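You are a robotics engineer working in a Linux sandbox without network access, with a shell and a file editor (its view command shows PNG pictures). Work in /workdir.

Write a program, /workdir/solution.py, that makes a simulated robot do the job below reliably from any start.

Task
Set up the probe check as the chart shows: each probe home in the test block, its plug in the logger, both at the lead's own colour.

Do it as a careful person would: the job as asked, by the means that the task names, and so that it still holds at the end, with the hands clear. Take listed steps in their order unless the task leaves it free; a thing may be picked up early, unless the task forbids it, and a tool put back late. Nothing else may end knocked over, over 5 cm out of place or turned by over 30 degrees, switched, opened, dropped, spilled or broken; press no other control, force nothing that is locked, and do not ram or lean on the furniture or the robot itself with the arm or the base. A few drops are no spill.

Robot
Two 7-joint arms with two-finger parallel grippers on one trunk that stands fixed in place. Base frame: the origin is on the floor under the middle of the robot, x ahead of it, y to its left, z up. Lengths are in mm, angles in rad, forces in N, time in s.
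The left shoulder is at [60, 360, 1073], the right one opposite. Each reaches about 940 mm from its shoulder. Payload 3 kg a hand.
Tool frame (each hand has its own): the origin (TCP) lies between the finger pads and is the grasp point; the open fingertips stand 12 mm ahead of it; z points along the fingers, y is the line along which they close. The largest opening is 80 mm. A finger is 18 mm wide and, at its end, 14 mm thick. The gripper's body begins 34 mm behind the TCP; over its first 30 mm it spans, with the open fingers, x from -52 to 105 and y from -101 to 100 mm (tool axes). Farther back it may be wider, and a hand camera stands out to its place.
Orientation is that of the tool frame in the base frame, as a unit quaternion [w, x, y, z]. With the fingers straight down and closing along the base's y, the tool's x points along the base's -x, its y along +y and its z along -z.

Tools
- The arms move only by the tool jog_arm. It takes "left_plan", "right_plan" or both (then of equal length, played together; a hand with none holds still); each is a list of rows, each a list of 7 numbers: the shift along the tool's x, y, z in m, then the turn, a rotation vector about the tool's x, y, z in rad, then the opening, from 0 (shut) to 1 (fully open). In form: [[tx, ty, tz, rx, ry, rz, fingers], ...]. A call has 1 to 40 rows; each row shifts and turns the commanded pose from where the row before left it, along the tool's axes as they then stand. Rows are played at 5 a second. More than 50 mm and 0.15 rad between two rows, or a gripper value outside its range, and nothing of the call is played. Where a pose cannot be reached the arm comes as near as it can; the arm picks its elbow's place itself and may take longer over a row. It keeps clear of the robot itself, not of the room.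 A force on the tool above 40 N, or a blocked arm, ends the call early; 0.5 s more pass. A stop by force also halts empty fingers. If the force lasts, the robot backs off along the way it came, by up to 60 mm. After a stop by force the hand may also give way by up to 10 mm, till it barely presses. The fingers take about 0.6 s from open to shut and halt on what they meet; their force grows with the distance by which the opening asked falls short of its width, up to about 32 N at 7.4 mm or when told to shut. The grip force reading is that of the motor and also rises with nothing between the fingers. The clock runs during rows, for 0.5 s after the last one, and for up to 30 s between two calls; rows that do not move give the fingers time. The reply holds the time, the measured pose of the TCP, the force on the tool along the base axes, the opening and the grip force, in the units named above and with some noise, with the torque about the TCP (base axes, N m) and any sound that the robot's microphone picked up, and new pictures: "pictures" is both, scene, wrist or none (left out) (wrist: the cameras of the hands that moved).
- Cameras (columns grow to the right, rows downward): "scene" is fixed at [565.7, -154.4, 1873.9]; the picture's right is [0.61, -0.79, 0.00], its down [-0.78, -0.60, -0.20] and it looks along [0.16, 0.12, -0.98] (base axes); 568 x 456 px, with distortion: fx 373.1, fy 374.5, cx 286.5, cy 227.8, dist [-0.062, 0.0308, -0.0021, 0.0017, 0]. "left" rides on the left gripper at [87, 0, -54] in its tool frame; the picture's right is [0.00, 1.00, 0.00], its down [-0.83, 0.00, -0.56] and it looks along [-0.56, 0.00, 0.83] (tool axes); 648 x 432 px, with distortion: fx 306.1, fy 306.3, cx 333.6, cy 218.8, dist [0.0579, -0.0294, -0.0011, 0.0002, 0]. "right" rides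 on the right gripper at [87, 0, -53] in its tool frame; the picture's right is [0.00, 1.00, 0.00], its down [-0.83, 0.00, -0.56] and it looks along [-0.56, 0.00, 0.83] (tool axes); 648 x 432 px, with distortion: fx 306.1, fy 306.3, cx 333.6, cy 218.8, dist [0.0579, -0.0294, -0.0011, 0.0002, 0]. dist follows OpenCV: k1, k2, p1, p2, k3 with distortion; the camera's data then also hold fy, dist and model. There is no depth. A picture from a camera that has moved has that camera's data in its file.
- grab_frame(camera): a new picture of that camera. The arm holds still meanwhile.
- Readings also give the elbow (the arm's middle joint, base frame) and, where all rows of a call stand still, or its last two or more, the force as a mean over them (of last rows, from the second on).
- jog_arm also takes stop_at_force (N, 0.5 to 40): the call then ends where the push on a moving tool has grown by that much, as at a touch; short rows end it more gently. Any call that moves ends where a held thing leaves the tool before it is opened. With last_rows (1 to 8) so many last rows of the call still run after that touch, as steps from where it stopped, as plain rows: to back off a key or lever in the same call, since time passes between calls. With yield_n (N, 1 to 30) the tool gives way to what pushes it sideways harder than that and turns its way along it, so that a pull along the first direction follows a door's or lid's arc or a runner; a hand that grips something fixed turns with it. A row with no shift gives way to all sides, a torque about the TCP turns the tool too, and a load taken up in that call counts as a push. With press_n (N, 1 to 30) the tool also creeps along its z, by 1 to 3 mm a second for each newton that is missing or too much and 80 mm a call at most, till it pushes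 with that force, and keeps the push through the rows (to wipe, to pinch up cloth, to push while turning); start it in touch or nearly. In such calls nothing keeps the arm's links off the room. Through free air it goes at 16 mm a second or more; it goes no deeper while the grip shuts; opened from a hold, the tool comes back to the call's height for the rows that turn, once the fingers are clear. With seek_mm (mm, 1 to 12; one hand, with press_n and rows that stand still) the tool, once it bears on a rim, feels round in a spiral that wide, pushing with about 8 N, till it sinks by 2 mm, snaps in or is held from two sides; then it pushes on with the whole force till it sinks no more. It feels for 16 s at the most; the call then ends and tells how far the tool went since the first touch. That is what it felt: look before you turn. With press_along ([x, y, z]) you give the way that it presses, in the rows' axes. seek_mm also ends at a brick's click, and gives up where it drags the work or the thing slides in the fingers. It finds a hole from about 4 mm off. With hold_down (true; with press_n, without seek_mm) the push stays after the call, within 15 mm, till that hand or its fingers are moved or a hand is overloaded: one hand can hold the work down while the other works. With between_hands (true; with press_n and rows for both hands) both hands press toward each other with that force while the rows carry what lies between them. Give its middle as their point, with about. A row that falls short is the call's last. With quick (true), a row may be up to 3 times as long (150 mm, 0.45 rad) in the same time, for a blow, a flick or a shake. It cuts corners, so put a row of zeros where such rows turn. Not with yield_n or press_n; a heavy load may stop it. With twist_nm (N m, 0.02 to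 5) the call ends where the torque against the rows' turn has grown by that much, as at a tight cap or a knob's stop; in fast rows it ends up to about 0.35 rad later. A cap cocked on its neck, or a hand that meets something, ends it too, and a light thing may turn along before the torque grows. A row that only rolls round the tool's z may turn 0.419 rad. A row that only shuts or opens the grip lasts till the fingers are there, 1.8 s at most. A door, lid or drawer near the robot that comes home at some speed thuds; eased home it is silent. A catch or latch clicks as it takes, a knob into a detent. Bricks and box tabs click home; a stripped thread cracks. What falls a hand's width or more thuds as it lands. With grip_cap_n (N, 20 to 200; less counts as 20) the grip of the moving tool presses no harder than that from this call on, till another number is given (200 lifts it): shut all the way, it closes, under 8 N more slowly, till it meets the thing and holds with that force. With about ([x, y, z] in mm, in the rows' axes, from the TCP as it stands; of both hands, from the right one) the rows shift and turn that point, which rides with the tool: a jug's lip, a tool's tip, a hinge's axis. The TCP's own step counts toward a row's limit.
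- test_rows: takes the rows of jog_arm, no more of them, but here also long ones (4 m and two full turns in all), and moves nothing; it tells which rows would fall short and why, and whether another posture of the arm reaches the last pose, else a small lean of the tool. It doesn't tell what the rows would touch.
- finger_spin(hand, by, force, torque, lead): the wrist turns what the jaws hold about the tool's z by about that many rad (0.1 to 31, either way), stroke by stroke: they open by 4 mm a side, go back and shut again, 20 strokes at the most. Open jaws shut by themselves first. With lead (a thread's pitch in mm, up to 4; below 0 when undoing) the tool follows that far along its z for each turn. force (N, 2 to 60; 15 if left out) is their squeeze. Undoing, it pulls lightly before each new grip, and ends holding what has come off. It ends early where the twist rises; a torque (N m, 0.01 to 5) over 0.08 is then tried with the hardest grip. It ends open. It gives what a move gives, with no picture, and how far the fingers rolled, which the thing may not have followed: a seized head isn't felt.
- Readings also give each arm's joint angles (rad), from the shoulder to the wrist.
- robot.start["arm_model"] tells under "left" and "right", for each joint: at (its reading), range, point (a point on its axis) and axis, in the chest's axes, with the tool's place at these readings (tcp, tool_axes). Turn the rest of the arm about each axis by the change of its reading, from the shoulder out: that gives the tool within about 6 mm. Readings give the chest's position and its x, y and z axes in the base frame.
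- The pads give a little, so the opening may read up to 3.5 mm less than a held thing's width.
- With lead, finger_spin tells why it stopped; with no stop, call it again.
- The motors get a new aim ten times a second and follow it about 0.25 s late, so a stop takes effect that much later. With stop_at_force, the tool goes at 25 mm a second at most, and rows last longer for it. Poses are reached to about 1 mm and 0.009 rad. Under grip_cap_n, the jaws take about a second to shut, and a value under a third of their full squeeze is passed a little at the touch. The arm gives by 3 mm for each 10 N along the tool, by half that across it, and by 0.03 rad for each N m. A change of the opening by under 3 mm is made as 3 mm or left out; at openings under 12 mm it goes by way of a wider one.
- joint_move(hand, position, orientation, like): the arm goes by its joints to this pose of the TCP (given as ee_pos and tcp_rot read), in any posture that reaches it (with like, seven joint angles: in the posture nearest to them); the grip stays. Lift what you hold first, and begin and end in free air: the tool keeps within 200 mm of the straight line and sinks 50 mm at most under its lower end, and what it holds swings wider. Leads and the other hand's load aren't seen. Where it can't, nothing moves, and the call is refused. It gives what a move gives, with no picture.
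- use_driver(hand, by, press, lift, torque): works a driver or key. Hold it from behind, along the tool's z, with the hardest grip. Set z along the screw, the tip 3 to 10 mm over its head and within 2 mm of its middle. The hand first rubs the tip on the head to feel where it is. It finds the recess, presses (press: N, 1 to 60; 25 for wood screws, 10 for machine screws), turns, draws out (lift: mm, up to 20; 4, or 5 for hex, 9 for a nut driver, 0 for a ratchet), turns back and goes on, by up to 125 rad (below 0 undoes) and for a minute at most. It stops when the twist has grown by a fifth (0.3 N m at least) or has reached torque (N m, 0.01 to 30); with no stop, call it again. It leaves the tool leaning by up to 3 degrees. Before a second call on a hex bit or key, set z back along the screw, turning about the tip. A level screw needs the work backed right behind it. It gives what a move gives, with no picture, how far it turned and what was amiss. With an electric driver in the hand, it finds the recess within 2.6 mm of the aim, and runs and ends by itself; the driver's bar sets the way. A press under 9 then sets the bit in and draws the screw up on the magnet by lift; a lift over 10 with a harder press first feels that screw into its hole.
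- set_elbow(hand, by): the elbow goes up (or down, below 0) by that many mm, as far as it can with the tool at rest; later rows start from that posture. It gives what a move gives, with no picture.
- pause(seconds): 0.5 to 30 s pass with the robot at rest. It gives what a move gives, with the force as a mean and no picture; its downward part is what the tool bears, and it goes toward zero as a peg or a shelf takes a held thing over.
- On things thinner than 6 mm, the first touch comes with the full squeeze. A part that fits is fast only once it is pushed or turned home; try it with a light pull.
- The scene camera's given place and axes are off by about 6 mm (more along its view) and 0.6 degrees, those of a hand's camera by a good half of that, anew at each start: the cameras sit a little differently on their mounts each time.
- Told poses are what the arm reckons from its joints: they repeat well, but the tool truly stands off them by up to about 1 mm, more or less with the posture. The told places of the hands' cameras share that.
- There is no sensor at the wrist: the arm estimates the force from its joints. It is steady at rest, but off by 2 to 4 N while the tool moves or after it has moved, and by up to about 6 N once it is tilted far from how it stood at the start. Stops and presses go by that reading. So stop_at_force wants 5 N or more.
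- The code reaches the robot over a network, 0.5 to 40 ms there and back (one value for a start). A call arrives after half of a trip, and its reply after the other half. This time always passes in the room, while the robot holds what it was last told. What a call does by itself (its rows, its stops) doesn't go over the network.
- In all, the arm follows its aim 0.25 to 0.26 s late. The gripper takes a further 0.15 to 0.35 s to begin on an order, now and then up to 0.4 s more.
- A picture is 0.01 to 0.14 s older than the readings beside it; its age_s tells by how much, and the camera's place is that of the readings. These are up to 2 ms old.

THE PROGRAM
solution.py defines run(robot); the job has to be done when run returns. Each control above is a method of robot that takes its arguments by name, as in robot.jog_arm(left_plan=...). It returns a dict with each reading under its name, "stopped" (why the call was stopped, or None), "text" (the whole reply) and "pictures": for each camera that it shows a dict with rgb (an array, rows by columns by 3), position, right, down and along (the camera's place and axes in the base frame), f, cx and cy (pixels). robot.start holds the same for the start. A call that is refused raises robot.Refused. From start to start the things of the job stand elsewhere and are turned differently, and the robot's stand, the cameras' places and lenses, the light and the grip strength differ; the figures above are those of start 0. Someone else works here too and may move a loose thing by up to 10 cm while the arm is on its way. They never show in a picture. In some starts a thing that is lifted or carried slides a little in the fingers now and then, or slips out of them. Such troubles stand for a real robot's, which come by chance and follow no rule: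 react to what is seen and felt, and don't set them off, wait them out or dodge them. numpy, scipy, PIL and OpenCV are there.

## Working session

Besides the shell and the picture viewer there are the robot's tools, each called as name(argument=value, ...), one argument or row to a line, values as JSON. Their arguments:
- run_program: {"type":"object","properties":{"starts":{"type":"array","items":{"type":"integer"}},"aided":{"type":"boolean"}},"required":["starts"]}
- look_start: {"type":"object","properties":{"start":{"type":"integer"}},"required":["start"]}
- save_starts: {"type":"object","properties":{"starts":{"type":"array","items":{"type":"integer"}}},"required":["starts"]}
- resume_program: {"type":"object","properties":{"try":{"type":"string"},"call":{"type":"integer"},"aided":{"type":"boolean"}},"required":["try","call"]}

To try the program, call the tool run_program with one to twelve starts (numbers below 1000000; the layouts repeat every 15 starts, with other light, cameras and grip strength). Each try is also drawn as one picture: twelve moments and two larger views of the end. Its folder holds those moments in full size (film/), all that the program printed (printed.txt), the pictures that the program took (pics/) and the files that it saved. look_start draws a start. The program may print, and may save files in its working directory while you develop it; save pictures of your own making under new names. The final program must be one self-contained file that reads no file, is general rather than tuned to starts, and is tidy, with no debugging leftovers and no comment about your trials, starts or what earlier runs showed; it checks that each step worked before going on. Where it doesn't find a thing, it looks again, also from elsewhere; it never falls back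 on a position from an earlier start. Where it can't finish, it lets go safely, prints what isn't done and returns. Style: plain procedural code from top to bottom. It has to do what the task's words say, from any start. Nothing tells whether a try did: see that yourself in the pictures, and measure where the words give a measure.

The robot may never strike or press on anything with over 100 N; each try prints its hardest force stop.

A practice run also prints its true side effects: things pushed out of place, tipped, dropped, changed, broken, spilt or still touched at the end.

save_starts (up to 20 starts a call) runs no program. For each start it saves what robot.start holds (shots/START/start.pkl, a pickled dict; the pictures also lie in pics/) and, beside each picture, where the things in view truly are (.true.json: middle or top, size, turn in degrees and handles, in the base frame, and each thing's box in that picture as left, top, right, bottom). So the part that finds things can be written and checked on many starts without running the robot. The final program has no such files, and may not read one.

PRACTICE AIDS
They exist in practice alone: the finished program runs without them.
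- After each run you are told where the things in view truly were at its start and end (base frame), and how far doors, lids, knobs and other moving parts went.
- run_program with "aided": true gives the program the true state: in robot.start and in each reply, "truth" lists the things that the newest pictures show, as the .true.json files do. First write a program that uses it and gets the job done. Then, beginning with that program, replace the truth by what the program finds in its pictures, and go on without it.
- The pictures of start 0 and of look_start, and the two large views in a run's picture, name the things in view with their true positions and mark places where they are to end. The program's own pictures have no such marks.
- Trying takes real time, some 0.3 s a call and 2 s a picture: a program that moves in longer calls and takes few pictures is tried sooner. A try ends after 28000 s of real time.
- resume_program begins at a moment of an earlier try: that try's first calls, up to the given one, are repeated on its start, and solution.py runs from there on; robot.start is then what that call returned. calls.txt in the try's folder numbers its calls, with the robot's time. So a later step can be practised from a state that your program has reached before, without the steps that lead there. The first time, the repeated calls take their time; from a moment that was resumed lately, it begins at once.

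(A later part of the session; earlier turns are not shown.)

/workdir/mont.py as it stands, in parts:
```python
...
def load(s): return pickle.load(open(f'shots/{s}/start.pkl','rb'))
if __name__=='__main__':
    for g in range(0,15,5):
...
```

View /workdir/pics/m0.png

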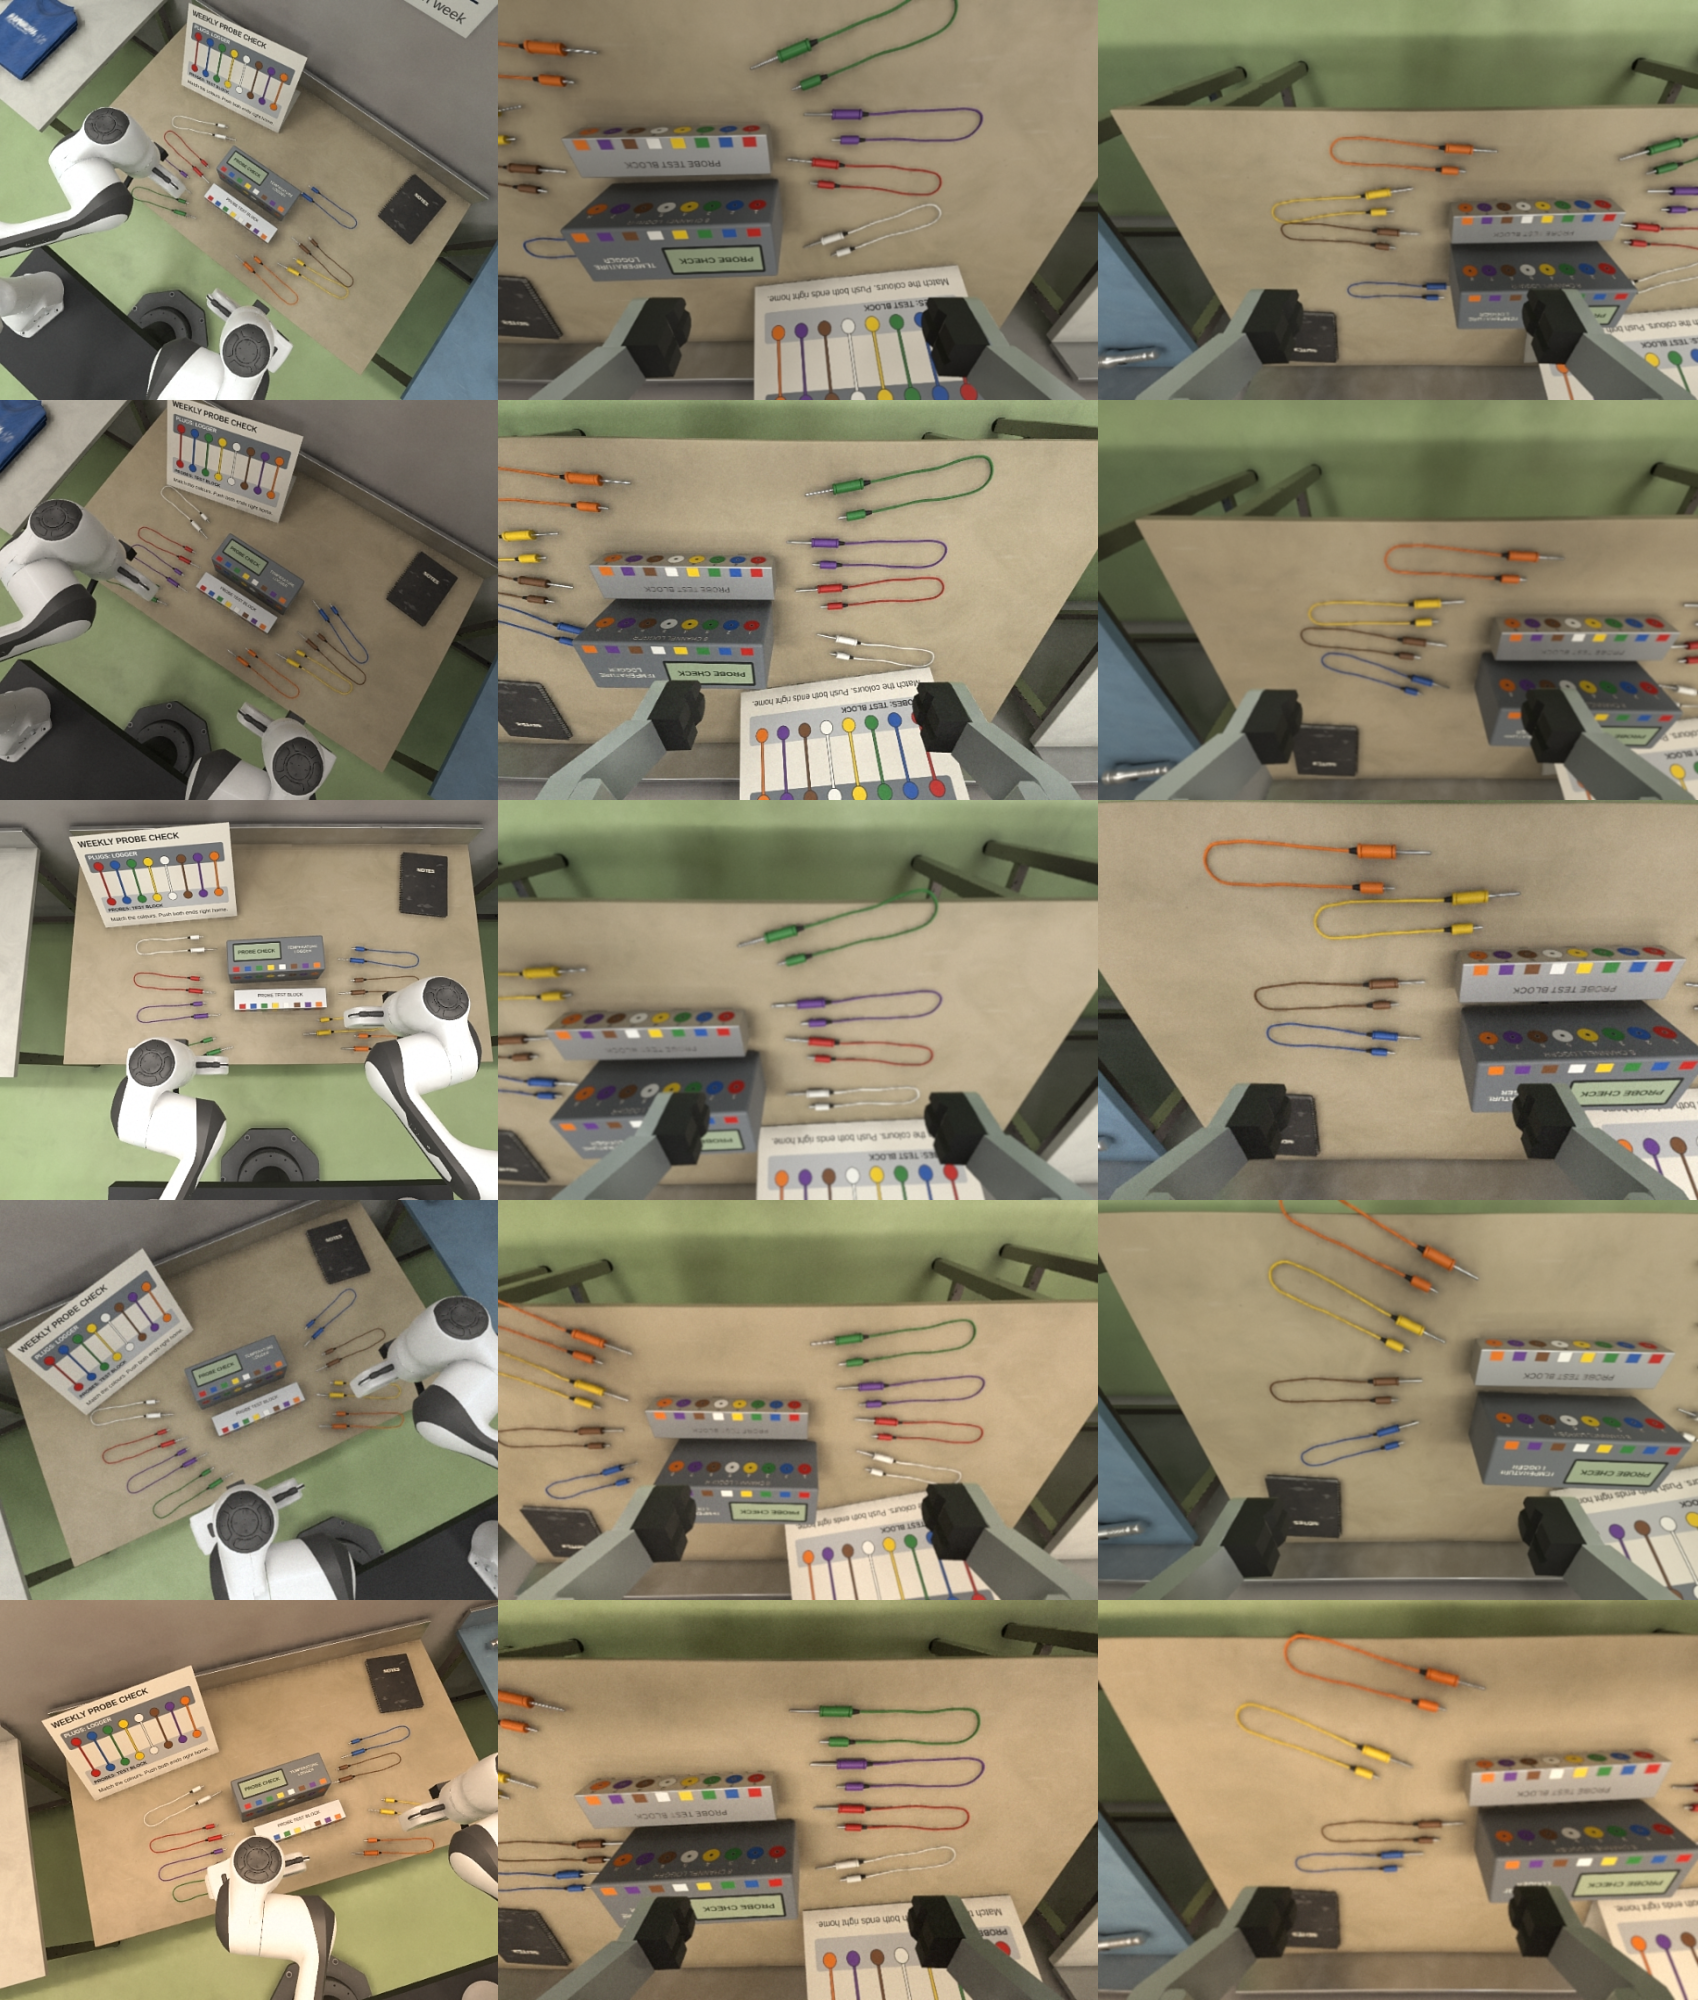

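View /workdir/pics/m5.png

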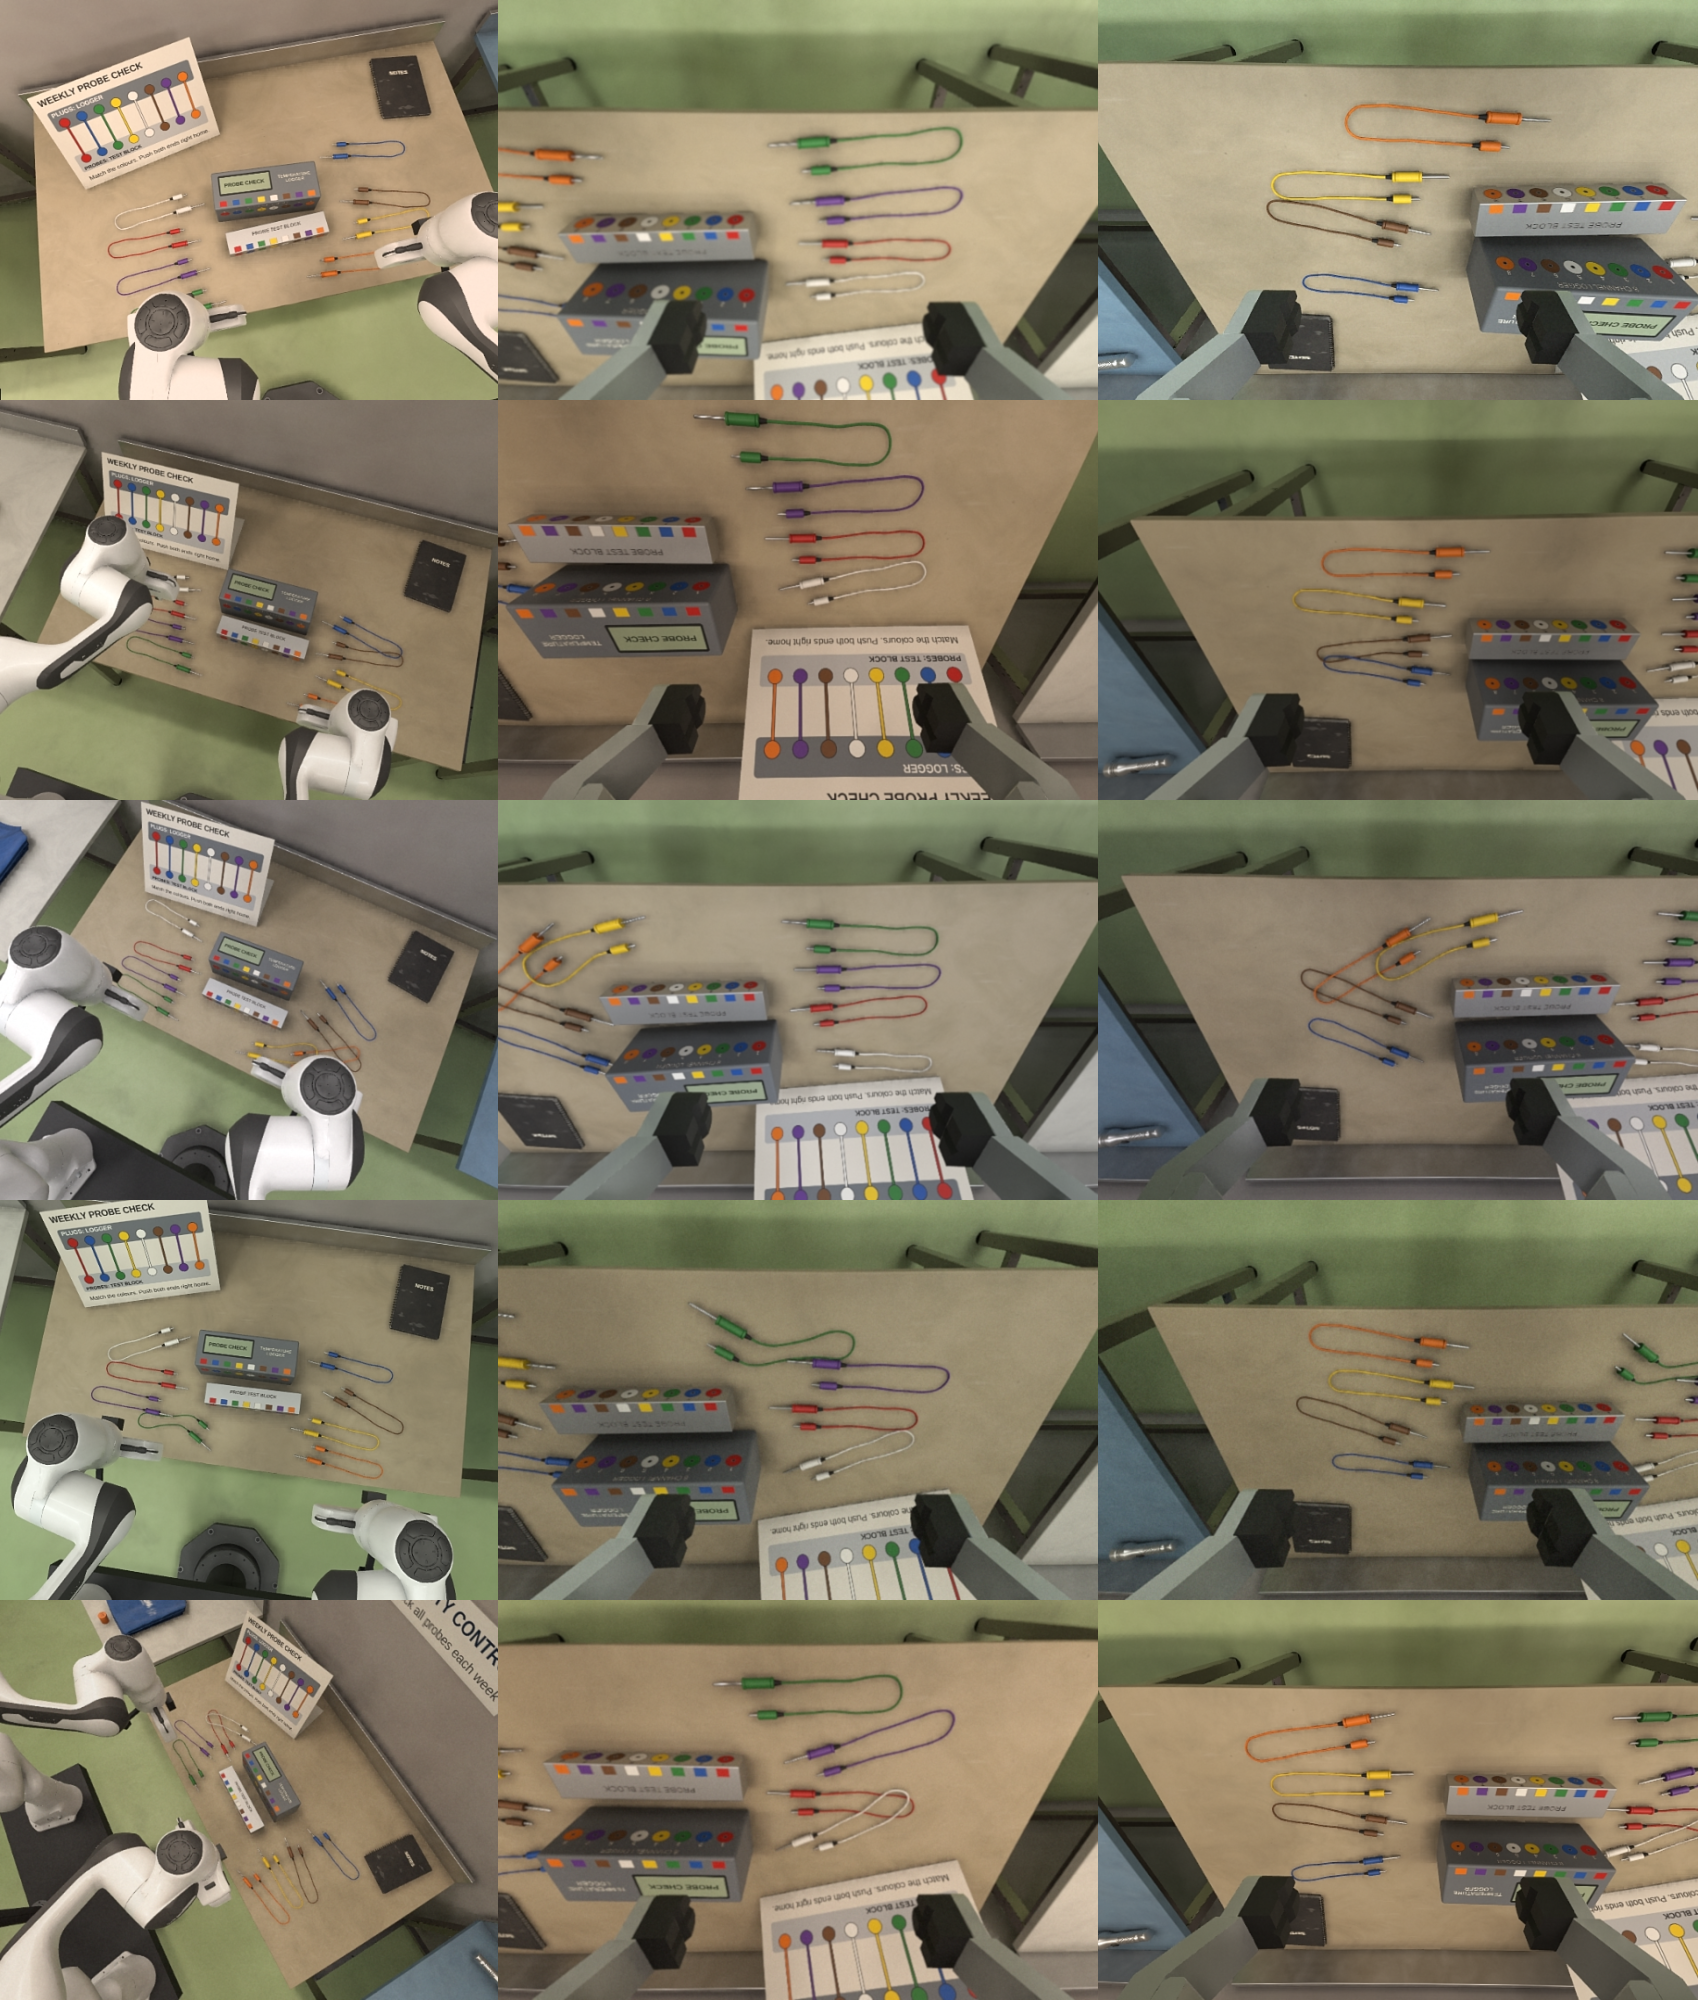

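View /workdir/pics/m10.png

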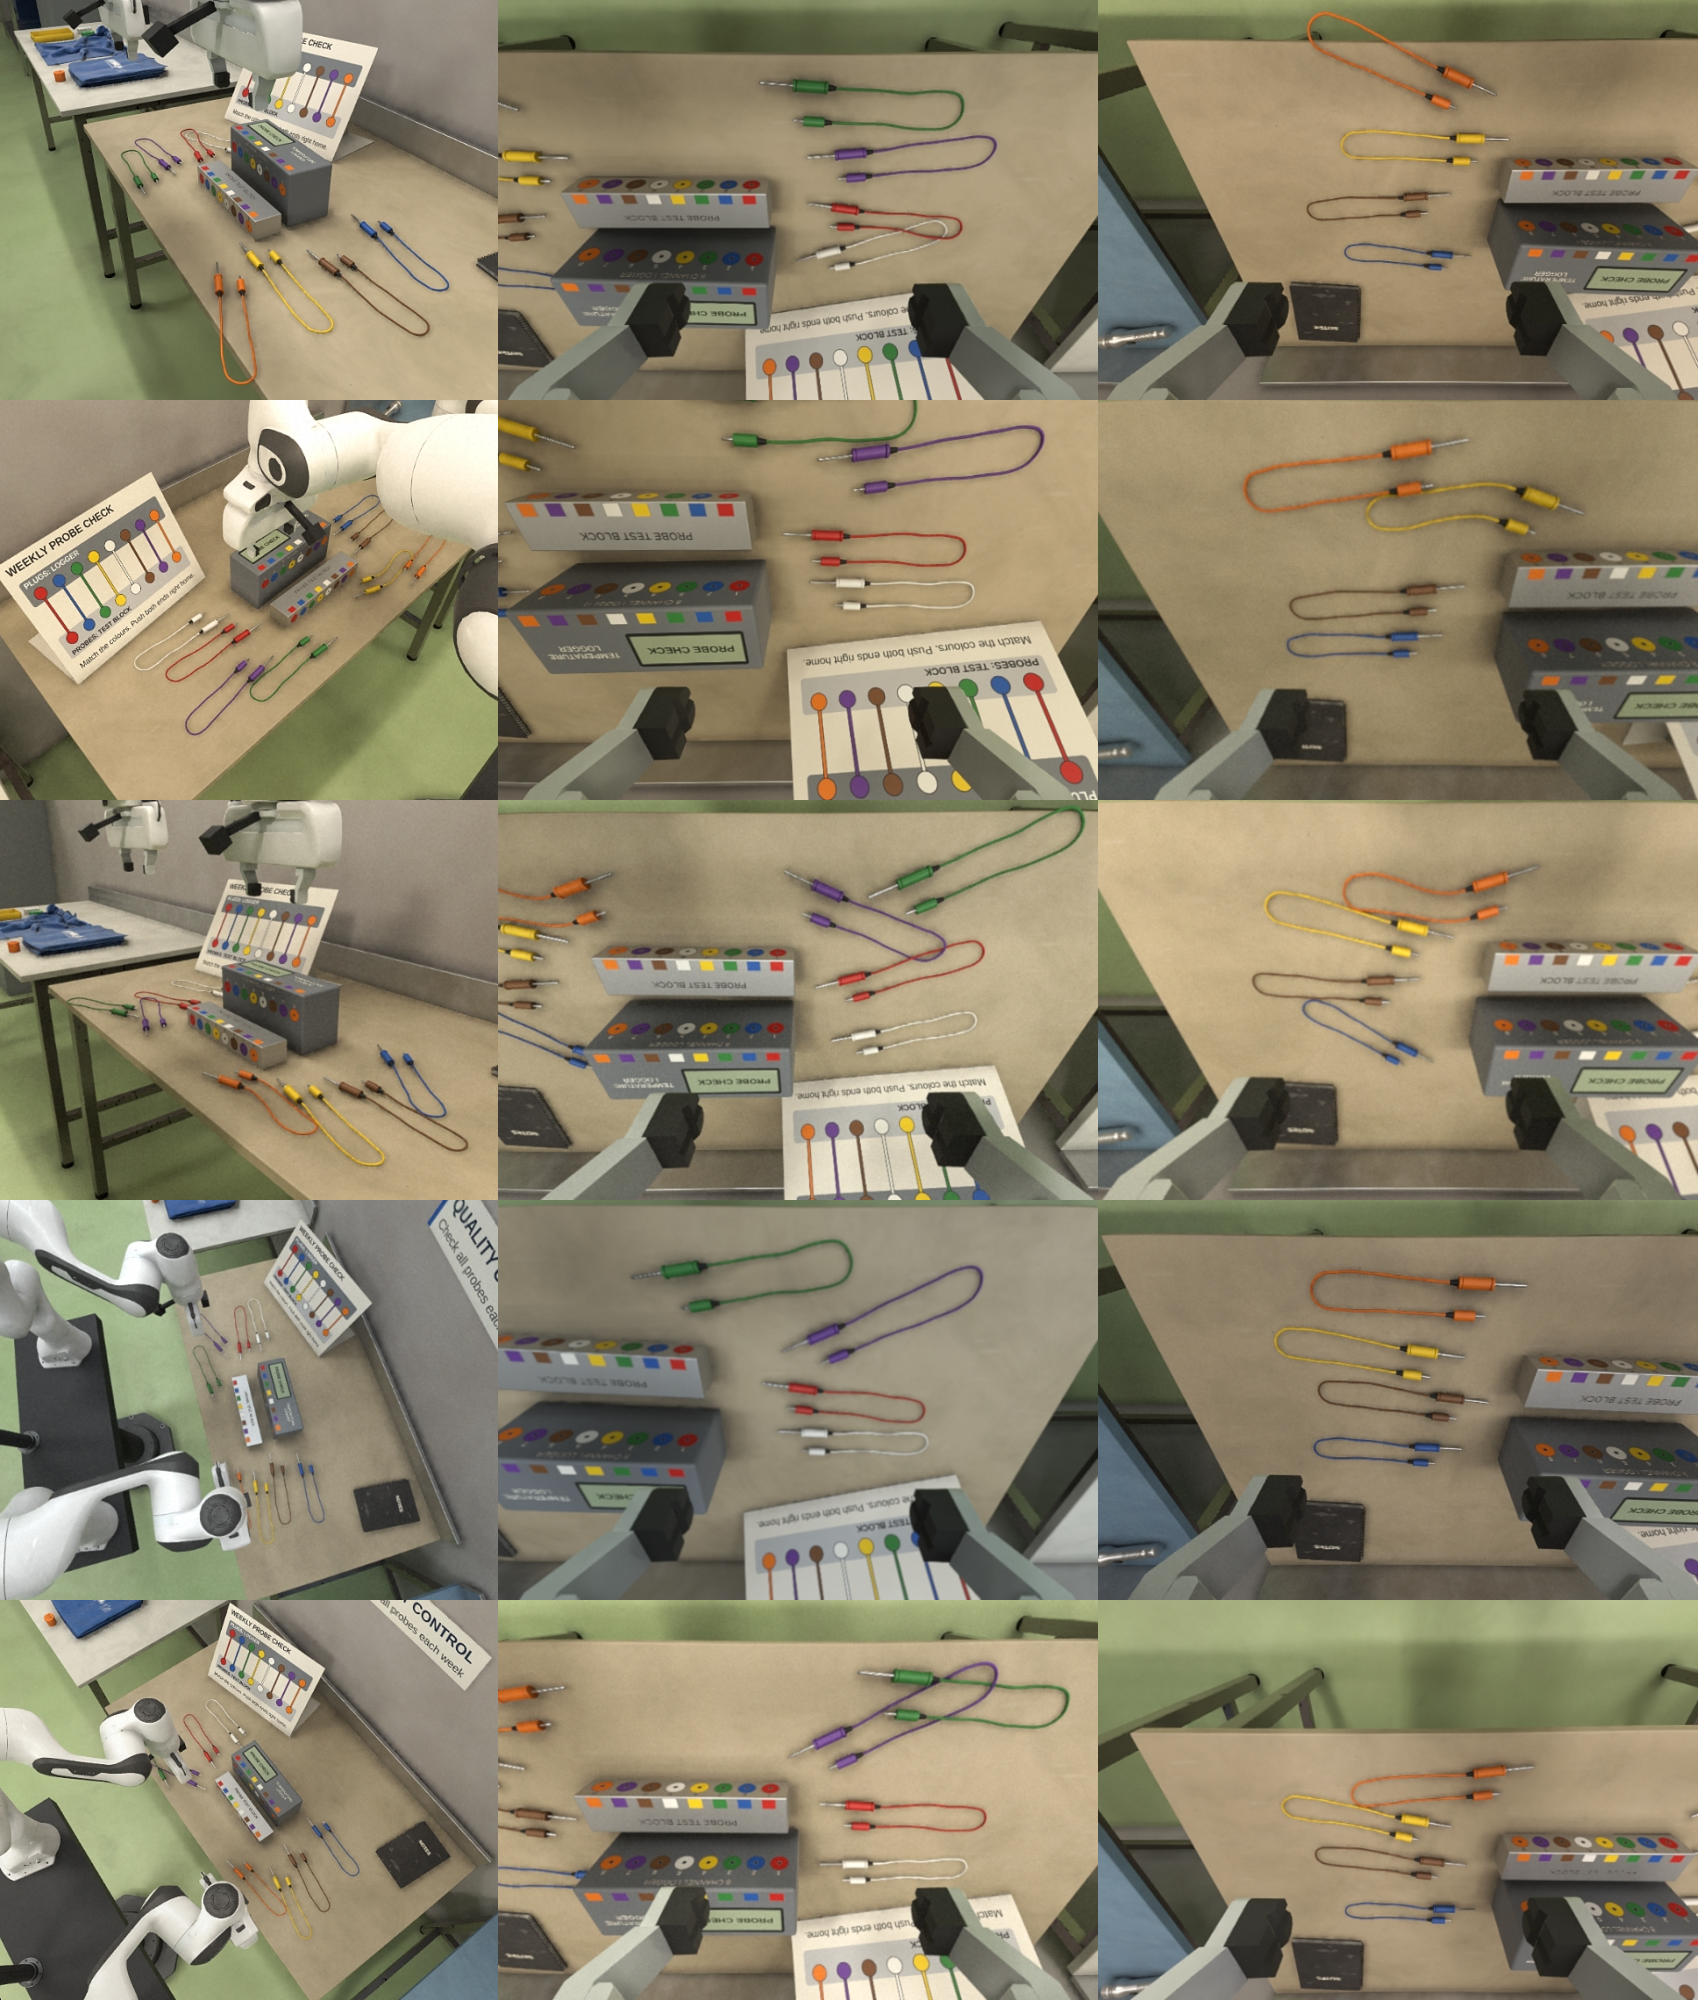

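```bash
cd /workdir; python3 - <<'E'
import json
for s in range(15):
    names={}
    for c in ['scene','left','right']:
        t=json.load(open(f'shots/{s}/pics/000_{c}.true.json'))
        for th in t['things']: names[th['name']]=th
    print(s,len(names),[ (n,th['centre']) for n,th in names.items() if 'probe' in n or not any(k in n for k in ['lead','plug'])])
E
```

```text
0 16 [('red probe', [718.0, 191.0, 747.0]), ('blue probe', [884.0, -146.0, 747.0]), ('green probe', [570.0, 146.0, 747.0]), ('yellow probe', [644.0, -258.0, 747.0]), ('white probe', [880.0, 212.0, 747.0])]
1 16 [('red probe', [732.0, 214.0, 747.0]), ('blue probe', [830.0, -240.0, 747.0]), ('green probe', [567.0, 230.0, 747.0]), ('yellow probe', [640.0, -235.0, 747.0]), ('white probe', [846.0, 252.0, 747.0])]
2 16 [('red probe', [730.0, 234.0, 747.0]), ('blue probe', [826.0, -233.0, 747.0]), ('green probe', [550.0, 178.0, 747.0]), ('yellow probe', [601.0, -121.0, 747.0]), ('white probe', [862.0, 231.0, 747.0])]
3 16 [('red probe', [720.0, 357.0, 747.0]), ('blue probe', [840.0, -171.0, 747.0]), ('green probe', [560.0, 275.0, 747.0]), ('yellow probe', [650.0, -133.0, 747.0]), ('white probe', [813.0, 365.0, 747.0])]
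4 16 [('red probe', [722.0, 224.0, 747.0]), ('blue probe', [869.0, -258.0, 747.0]), ('green probe', [567.0, 191.0, 747.0]), ('yellow probe', [664.0, -277.0, 747.0]), ('white probe', [852.0, 227.0, 747.0])]
5 16 [('red probe', [723.0, 244.0, 747.0]), ('blue probe', [890.0, -223.0, 747.0]), ('green probe', [547.0, 207.0, 747.0]), ('yellow probe', [650.0, -225.0, 747.0]), ('white probe', [819.0, 218.0, 747.0])]
6 16 [('red probe', [722.0, 194.0, 747.0]), ('blue probe', [818.0, -265.0, 747.0]), ('green probe', [564.0, 121.0, 747.0]), ('yellow probe', [650.0, -287.0, 747.0]), ('white probe', [807.0, 209.0, 747.0])]
7 16 [('red probe', [726.0, 307.0, 747.0]), ('blue probe', [865.0, -134.0, 747.0]), ('green probe', [563.0, 301.0, 747.0]), ('yellow probe', [565.0, 3.0, 747.0]), ('white probe', [839.0, 359.0, 747.0])]
8 16 [('red probe', [719.0, 220.0, 747.0]), ('blue probe', [843.0, -208.0, 747.0]), ('green probe', [573.0, 120.0, 747.0]), ('yellow probe', [640.0, -182.0, 747.0]), ('white probe', [855.0, 234.0, 747.0])]
9 16 [('red probe', [727.0, 227.0, 747.0]), ('blue probe', [859.0, -248.0, 747.0]), ('green probe', [553.0, 171.0, 747.0]), ('yellow probe', [650.0, -223.0, 747.0]), ('white probe', [837.0, 229.0, 747.0])]
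10 16 [('red probe', [719.0, 185.0, 747.0]), ('blue probe', [883.0, -256.0, 747.0]), ('green probe', [542.0, 130.0, 747.0]), ('yellow probe', [637.0, -230.0, 747.0]), ('white probe', [819.0, 165.0, 747.0])]
11 16 [('red probe', [722.0, 211.0, 747.0]), ('blue probe', [813.0, -264.0, 747.0]), ('green probe', [568.0, 109.0, 747.0]), ('yellow probe', [606.0, -108.0, 747.0]), ('white probe', [796.0, 248.0, 747.0])]
12 16 [('red probe', [729.0, 163.0, 747.0]), ('blue probe', [888.0, -286.0, 747.0]), ('green probe', [585.0, 231.0, 747.0]), ('yellow probe', [653.0, -276.0, 747.0]), ('white probe', [844.0, 195.0, 747.0])]
13 16 [('red probe', [727.0, 142.0, 747.0]), ('blue probe', [821.0, -360.0, 747.0]), ('green probe', [572.0, 3.0, 747.0]), ('yellow probe', [645.0, -373.0, 747.0]), ('white probe', [813.0, 160.0, 747.0])]
14 16 [('red probe', [718.0, 265.0, 747.0]), ('blue probe', [865.0, -161.0, 747.0]), ('green probe', [542.0, 305.0, 747.0]), ('yellow probe', [649.0, -220.0, 747.0]), ('white probe', [840.0, 269.0, 747.0])]
```

```bash
cd /workdir; cat > solution.py <<'E'
import numpy as np, pickle, time
from scipy.spatial.transform import Rotation as Rot

def quat2R(q): return Rot.from_quat([q[1],q[2],q[3],q[0]]).as_matrix()
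def pose(r,h): return np.array(r[h+'_ee_pos'],float), quat2R(r[h+'_tcp_rot'])
def rows_to(p0,R0,p1,R1,g,step=45,astep=0.13):
    rv=Rot.from_matrix(R0.T@R1).as_rotvec()
    n=int(max(1,np.ceil(np.linalg.norm(p1-p0)/step),np.ceil(np.linalg.norm(rv)/astep)))
    rows=[];R=R0
    for i in range(n):
        d=R.T@((p1-p0)/n)/1000
        rows.append([*d,*(rv/n),g]); R=R@Rot.from_rotvec(rv/n).as_matrix()
    return [[float(x) for x in r] for r in rows]
DOWN=np.diag([-1.,1,-1])
def ori(yaw,pitch=0):
    return Rot.from_euler('z',yaw,degrees=True).as_matrix()@Rot.from_euler('y',-pitch,degrees=True).as_matrix()@DOWN
def run(robot):
    r=robot.start
    print(r.get('truth'))
    log=[]
    def go(h,p,R,g=1,pic='wrist'):
        nonlocal r
        p0,R0=pose(r,h)
        rows=rows_to(p0,R0,np.array(p,float),R,g)
        t=time.time()
        r=robot.jog_arm(**{h+'_plan':rows},pictures=pic)
        print(len(rows),time.time()-t,r['text'],r.get('truth'))
        log.append(r)
    go('right',[473,-350,1100],ori(0),pic='none')
    go('left',[600,0,1000],ori(0))
    go('left',[600,0,900],ori(0,15))
    go('left',[640,0,830],ori(0,15))
    go('left',[660,0,790],ori(0,0))
    go('left',[700,0,900],ori(0,0))
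    go('left',[700,200,900],ori(0,0))
    go('left',[700,220,850],ori(-90,0))
    go('left',[718,210,800],ori(-90,0),0.4,pic='both')
    print(robot.grab_frame(camera='left').keys())
    pickle.dump(log,open('log.pkl','wb'))
E
```

```text
(no output)
```

run_program(
  starts=[0],
  aided=true,
)

```text
start 0: the program ran to its end; ended at 15 s after 10 calls; force stops 0; side effects: none; picture: runs/002_start0/film.png
truly, at the start (base frame, mm): red lead middle [753.0, 320.0, 743.0]; red probe middle [718.0, 191.0, 747.0], turned -7.0 degrees; red plug middle [759.0, 206.0, 746.0], turned -7.0 degrees; blue lead middle [903.0, -278.0, 743.0]; blue probe middle [884.0, -146.0, 747.0], turned -179.0 degrees; blue plug middle [922.0, -167.0, 746.0], turned 0.0 degrees; green lead middle [545.0, 278.0, 743.0]; green probe middle [570.0, 146.0, 747.0], turned -160.0 degrees; green plug middle [602.0, 180.0, 746.0], turned 20.0 degrees; yellow lead middle [681.0, -386.0, 743.0]; yellow probe middle [644.0, -258.0, 747.0], turned -170.0 degrees; yellow plug middle [685.0, -273.0, 746.0], turned -176.0 degrees; white lead middle [847.0, 341.0, 743.0]; white probe middle [880.0, 212.0, 747.0], turned -157.0 degrees; white plug middle [911.0, 247.0, 746.0], turned 23.0 degrees; brown lead middle [739.0, -379.0, 743.0]
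truly, at the end (base frame, mm): red lead middle [753.0, 320.0, 743.0]; red probe middle [718.0, 191.0, 747.0], turned -7.0 degrees; red plug middle [759.0, 206.0, 746.0], turned -7.0 degrees; blue lead middle [903.0, -278.0, 743.0]; blue probe middle [884.0, -146.0, 747.0], turned -179.0 degrees; blue plug middle [922.0, -167.0, 746.0], turned 0.0 degrees; green lead middle [545.0, 278.0, 743.0]; green probe middle [570.0, 146.0, 747.0], turned -160.0 degrees; green plug middle [602.0, 180.0, 746.0], turned 20.0 degrees; yellow lead middle [681.0, -386.0, 743.0]; yellow probe middle [644.0, -258.0, 747.0], turned -170.0 degrees; yellow plug middle [685.0, -273.0, 746.0], turned -176.0 degrees; white lead middle [847.0, 341.0, 743.0]; white probe middle [880.0, 212.0, 747.0], turned -157.0 degrees; white plug middle [911.0, 247.0, 746.0], turned 23.0 degrees; brown lead middle [739.0, -379.0, 743.0]
orners': [[762.0, 230.0, 746.0], [777.0, 393.0, 742.0], [748.0, 394.0, 742.0], [723.0, 235.0, 747.0]], 'top_z': 747.0}, {'name': 'red probe', 'centre': [718.0, 191.0, 747.0], 'size': [15.0, 15.0, 92.0], 'yaw': -7.0, 'tilt': 90, 'foot_top_z': [739.0, 756.0]}, {'name': 'red plug', 'centre': [759.0, 206.0, 746.0], 'size': [13.0, 13.0, 51.0], 'yaw': -7.0, 'tilt': 90, 'foot_top_z': [740.0, 753.0]}, {'name': 'blue lead', 'centre': [903.0, -278.0, 743.0], 'corners': [[891.0, -351.0, 742.0], [918.0, -352.0, 742.0], [922.0, -190.0, 746.0], [884.0, -190.0, 747.0]], 'top_z': 748.0}, {'name': 'blue probe', 'centre': [884.0, -146.0, 747.0], 'size': [15.0, 15.0, 92.0], 'yaw': -179.0, 'tilt': 90, 'foot_top_z': [739.0, 756.0]}, {'name': 'blue plug', 'centre': [922.0, -167.0, 746.0], 'size': [13.0, 13.0, 51.0], 'yaw': 0.0, 'tilt': 90, 'foot_top_z': [740.0, 753.0]}, {'name': 'green lead', 'centre':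 [545.0, 278.0, 743.0], 'corners': [[555.0, 188.0, 747.0], [594.0, 202.0, 746.0], [536.0, 350.0, 742.0], [504.0, 336.0, 741.0]], 'top_z': 748.0}, {'name': 'green probe', 'centre': [570.0, 146.0, 747.0], 'size': [15.0, 15.0, 92.0], 'yaw': -160.0, 'tilt': 90, 'foot_top_z': [739.0, 756.0]}, {'name': 'green plug', 'centre': [602.0, 180.0, 746.0], 'size': [13.0, 13.0, 51.0], 'yaw': 20.0, 'tilt': 90, 'foot_top_z': [740.0, 753.0]}, {'name': 'yellow lead', 'centre': [681.0, -386.0, 743.0], 'corners': [[679.0, -460.0, 742.0], [708.0, -459.0, 742.0], [687.0, -296.0, 746.0], [652.0, -302.0, 747.0]], 'top_z': 748.0}, {'name': 'yellow probe', 'centre': [644.0, -258.0, 747.0], 'size': [15.0, 15.0, 92.0], 'yaw': -170.0, 'tilt': 90, 'foot_top_z': [739.0, 756.0]}, {'name': 'yellow plug', 'centre': [685.0, -273.0, 746.0], 'size': [13.0, 13.0, 51.0], 'yaw': -176.0, 'tilt': 90, 'foot_top_z': [739.0, 754.0]}, {'name': 'white lead', 'centre': [847.0, 341.0, 743.0], 'corners': [[863.0, 252.0, 747.0], [901.0, 269.0, 746.0], [834.0, 412.0, 742.0], [803.0, 396.0, 742.0]], 'top_z': 748.0}, {'name': 'white probe', 'centre': [880.0, 212.0, 747.0], 'size': [15.0, 15.0, 92.0], 'yaw': -157.0, 'tilt': 90, 'foot_top_z': [739.0, 756.0]}, {'name': 'white plug', 'centre': [911.0, 247.0, 746.0], 'size': [13.0, 13.0, 51.0], 'yaw': 23.0, 'tilt': 90, 'foot_top_z': [740.0, 753.0]}, {'name': 'brown lead', 'centre': [739.0, -379.0, 743.0], 'corners': [[746.0, -456.0, 742.0], [765.0, -294.0, 746.0], [729.0, -288.0, 747.0], [719.0, -454.0, 742.0]], 'top_z': 748.0}]
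dict_keys(['stopped', 'text', 'taken', 'truth', 'pictures'])
```

```bash
cd /workdir; ls -R runs/002_start0; cat runs/002_start0/calls.txt | cut -c1-300; cut -c1-300 runs/002_start0/printed.txt | head -70
```

```text
runs/002_start0:
calls.txt
film
film.png
log.pkl
pics
printed.txt
solution.py

runs/002_start0/film:
00_0s.png
01_0s.png
02_6s.png
03_6s.png
04_6s.png
05_13s.png
06_13s.png
07_15s.png
08_15s.png
09_15s.png
10_15s.png
11_15s.png

runs/002_start0/pics:
000_left.json
000_left.png
000_right.json
000_right.png
000_scene.json
000_scene.png
002_left.json
002_left.png
003_left.json
003_left.png
004_left.json
004_left.png
005_left.json
005_left.png
007_left.json
007_left.png
008_left.json
008_left.png
009_left.json
009_left.png
011_left.json
011_left.png
011_scene.json
011_scene.png
012_left.json
012_left.png
1 1.2 s jog_arm
2 2.7 s jog_arm
3 3.9 s jog_arm
4 4.9 s jog_arm
5 6.0 s jog_arm
6 7.2 s jog_arm
7 9.5 s jog_arm
8 13.4 s jog_arm
9 14.9 s jog_arm
10 15.0 s grab_frame
[{'name': 'red lead', 'centre': [753.0, 320.0, 743.0], 'corners': [[762.0, 230.0, 746.0], [777.0, 393.0, 742.0], [748.0, 394.0, 742.0], [723.0, 235.0, 747.0]], 'top_z': 747.0}, {'name': 'red probe', 'centre': [718.0, 191.0, 747.0], 'size': [15.0, 15.0, 92.0], 'yaw': -7.0, 'tilt': 90, 'foot_top_z': [
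3 0.7144131660461426 t: 1.2
left_ee_pos: [604.4, 174.9, 1103.7]
left_tcp_rot: [0.0, 0.0, 1.0, 0.0]
left_wrist_force: [-0.7, -0.2, 0.2]
left_ft_torque: [0.06, -0.09, 0.03]
left_opening: 80.1
left_grip_force: 0.1
left_joint angles: [0.223, 0.059, 0.106, 1.909, -0.007, 1.173, 0.333]
left_elbow: [155.9, 329.0, 1384.2]
right_ee_pos: [471.9, -350.0, 1099.3]
right_tcp_rot: [-0.001, 0.0, 1.0, 0.002]
right_wrist_force: [-1.1, 1.6, 0.8]
right_ft_torque: [-0.13, -0.1, 0.27]
right_opening: 80.1
right_grip_force: 0.1
right_joint angles: [0.07, -0.436, -0.044, 2.443, -0.016, 1.134, 0.037]
right_elbow: [2.0, -367.9, 1394.1]
right joints allow a turn about the tool's z of: [2.967, -4.538]
chest position: [-0.0, -0.1, 1073.1]
chest axes: [[1.0, 0.0, 0.0], [0.0, 1.0, -0.0001], [0.0, 0.0001, 1.0]] [{'name': 'red lead', 'centre': [753.0, 320.0, 743.0], 'corners': [[762.0, 230.0, 746.0], [777.0, 393.0, 742.0], [748.0, 394.0, 742.0], [723.0, 235.0, 747.0]], 'top_z': 747.0}, {'name': 'red probe', 'centre': [718.0, 191.0, 747.0
5 1.757185459136963 t: 2.7
left_ee_pos: [600.1, -0.5, 1000.2]
left_tcp_rot: [-0.001, 0.0, 1.0, 0.002]
left_wrist_force: [-0.7, 1.5, -1.2]
left_ft_torque: [-0.09, 0.07, 0.04]
left_opening: 80.1
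left_grip_force: 0.1
left_joint angles: [0.408, 0.379, 0.206, 1.749, -0.091, 1.026, 0.648]
left_elbow: [228.9, 269.1, 1337.0]
right_ee_pos: [472.6, -349.9, 1099.8]
right_tcp_rot: [0.0, 0.0, 1.0, 0.0]
right_wrist_force: [-2.5, 0.8, 0.4]
right_ft_torque: [-0.04, -0.21, 0.26]
right_opening: 80.1
right_grip_force: 0.1
right_joint angles: [0.07, -0.433, -0.04, 2.442, -0.019, 1.134, 0.04]
right_elbow: [1.8, -367.0, 1394.1]
left joints allow a turn about the tool's z of: [4.712, -1.571]
chest position: [-0.1, -0.0, 1073.1]
chest axes: [[1.0, -0.0001, 0.0001], [0.0001, 1.0, -0.0002], [-0.0001, 0.0002, 1.0]] [{'name': 'red lead', 'centre': [753.0, 320.0, 743.0], 'corners': [[762.0, 230.0, 746.0], [777.0, 393.0, 742.0], [748.0, 394.0, 742.0], [723.0, 235.0, 747.0]], 'top_z': 747.0}, {'name': 'red probe', 'centre': [718.0
3 1.576601266860962 t: 3.9
left_ee_pos: [600.1, 0.1, 900.5]
left_tcp_rot: [0.13, -0.002, 0.992, -0.002]
left_wrist_force: [-1.5, 1.1, 0.3]
left_ft_torque: [-0.23, -0.09, 0.05]
left_opening: 80.1
left_grip_force: 0.1
left_joint angles: [0.513, 0.442, 0.087, 1.991, -0.363, 0.518, 0.892]
left_elbow: [238.9, 251.1, 1322.9]
right_ee_pos: [472.6, -349.9, 1099.7]
right_tcp_rot: [-0.001, 0.0, 1.0, 0.0]
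right_wrist_force: [-2.2, 0.8, 1.1]
right_ft_torque: [-0.04, -0.18, 0.22]
right_opening: 80.1
right_grip_force: 0.0
right_joint angles: [0.07, -0.433, -0.04, 2.442, -0.019, 1.134, 0.04]
right_elbow: [1.8, -367.0, 1394.1]
left joints allow a turn about the tool's z of: [4.887, -2.094]
chest position: [-0.1, -0.1, 1073.1]
chest axes: [[1.0, 0.0, 0.0001], [0.0, 1.0, -0.0001], [-0.0001, 0.0001, 1.0]] [{'name': 'red lead', 'centre': [753.0, 320.0, 743.0], 'corners': [[762.0, 230.0, 746.0], [777.0, 393.0, 742.0], [748.0, 394.0, 742.0], [723.0, 235.0, 747.0]], 'top_z': 747.0}, {'name': 'red probe', 'centre': [718.0, 191.0
2 1.3219823837280273 t: 4.9
left_ee_pos: [640.3, -0.8, 830.5]
left_tcp_rot: [0.131, 0.003, 0.991, 0.001]
left_wrist_force: [-0.6, 0.2, 0.5]
left_ft_torque: [-0.11, 0.07, 0.13]
left_opening: 80.1
left_grip_force: 0.0
left_joint angles: [0.511, 0.66, 0.051, 1.834, -0.391, 0.454, 0.878]
left_elbow: [284.1, 229.8, 1272.0]
```

View /workdir/runs/002_start0/film.png

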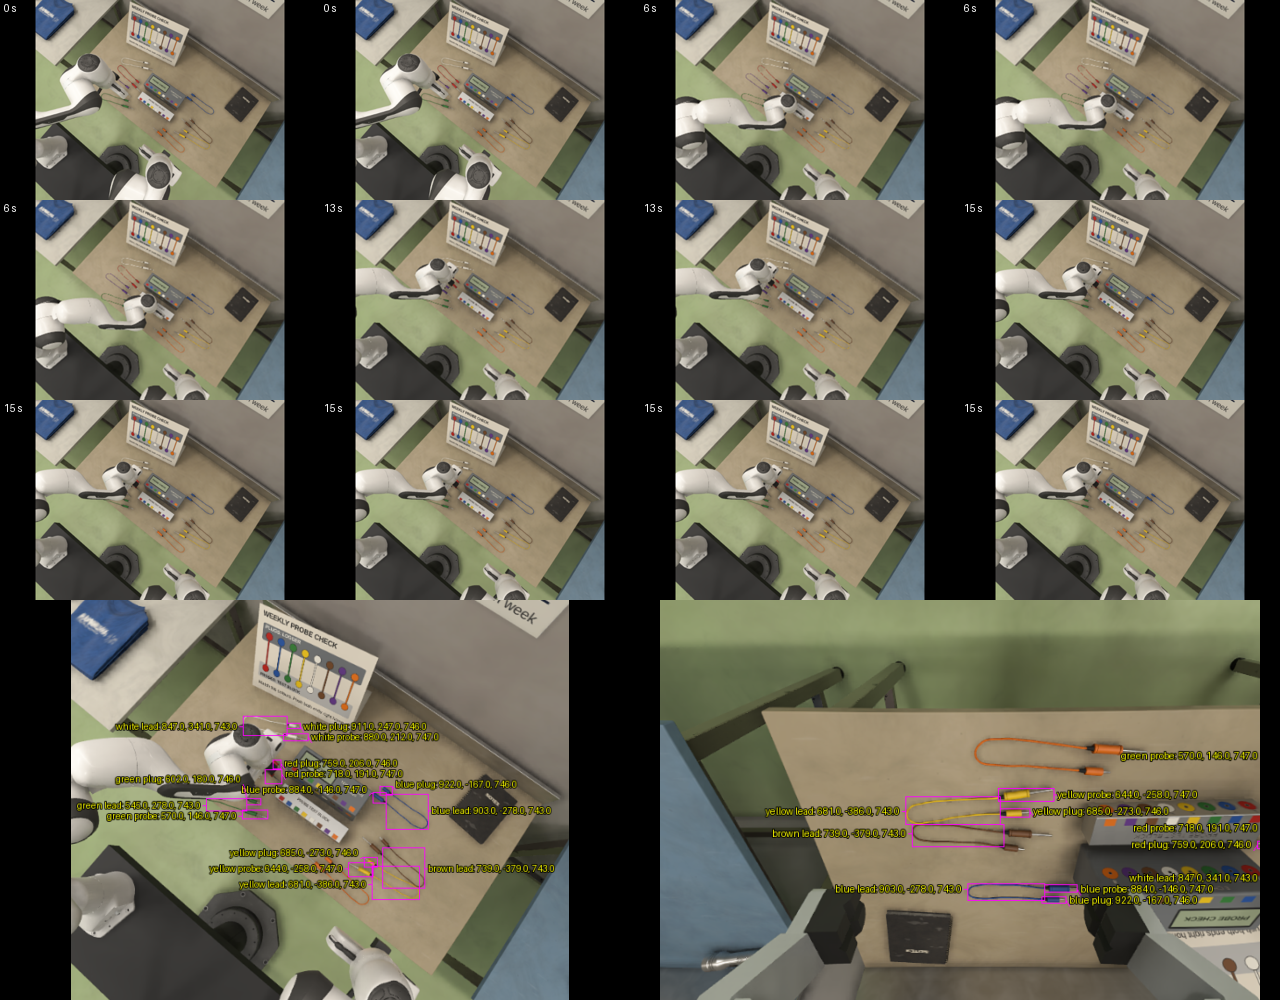

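```bash
cd /workdir; cat > tile.py <<'E'
import sys,cv2,numpy as np
def tile(files,out,cols=2,scale=1.0,rot=False):
    ims=[]
    for f in files:
        im=cv2.imread(f) if isinstance(f,str) else f
        if rot: im=np.ascontiguousarray(im[::-1,::-1])
        if scale!=1: im=cv2.resize(im,None,fx=scale,fy=scale,interpolation=cv2.INTER_CUBIC if scale>1 else cv2.INTER_AREA)
        if isinstance(f,str): cv2.putText(im,'/'.join(f.split('/')[-1:]),(4,14),0,0.5,(0,255,255),1)
        ims.append(im)
    h=max(i.shape[0] for i in ims);w=max(i.shape[1] for i in ims)
    ims=[np.pad(i,((0,h-i.shape[0]),(0,w-i.shape[1]),(0,0))) for i in ims]
    while len(ims)%cols: ims.append(np.zeros_like(ims[0]))
    cv2.imwrite(out,np.vstack([np.hstack(ims[i:i+cols]) for i in range(0,len(ims),cols)]))
if __name__=='__main__':
    tile(sys.argv[4:],sys.argv[1],int(sys.argv[2]),float(sys.argv[3]))
E
python3 tile.py pics/a.png 2 1.3 runs/002_start0/pics/00[2-9]_left.png runs/002_start0/pics/011_left.png; grep -v "^left_\|^right_\|chest" runs/002_start0/printed.txt | cut -c1-200
```

```text
[{'name': 'red lead', 'centre': [753.0, 320.0, 743.0], 'corners': [[762.0, 230.0, 746.0], [777.0, 393.0, 742.0], [748.0, 394.0, 742.0], [723.0, 235.0, 747.0]], 'top_z': 747.0}, {'name': 'red probe', '
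3 0.7144131660461426 t: 1.2
right joints allow a turn about the tool's z of: [2.967, -4.538]
5 1.757185459136963 t: 2.7
left joints allow a turn about the tool's z of: [4.712, -1.571]
3 1.576601266860962 t: 3.9
left joints allow a turn about the tool's z of: [4.887, -2.094]
2 1.3219823837280273 t: 4.9
left joints allow a turn about the tool's z of: [4.887, -2.094]
3 1.6363883018493652 t: 6.0
left joints allow a turn about the tool's z of: [4.712, -1.92]
3 1.487231731414795 t: 7.2
left joints allow a turn about the tool's z of: [4.538, -1.745]
5 1.614703893661499 t: 9.5
left joints allow a turn about the tool's z of: [4.363, -2.269]
13 2.225409507751465 t: 13.4
left joints allow a turn about the tool's z of: [2.793, -4.014]
2 1.9988698959350586 t: 14.9
left joints allow a turn about the tool's z of: [2.793, -3.84]
dict_keys(['stopped', 'text', 'taken', 'truth', 'pictures'])
```

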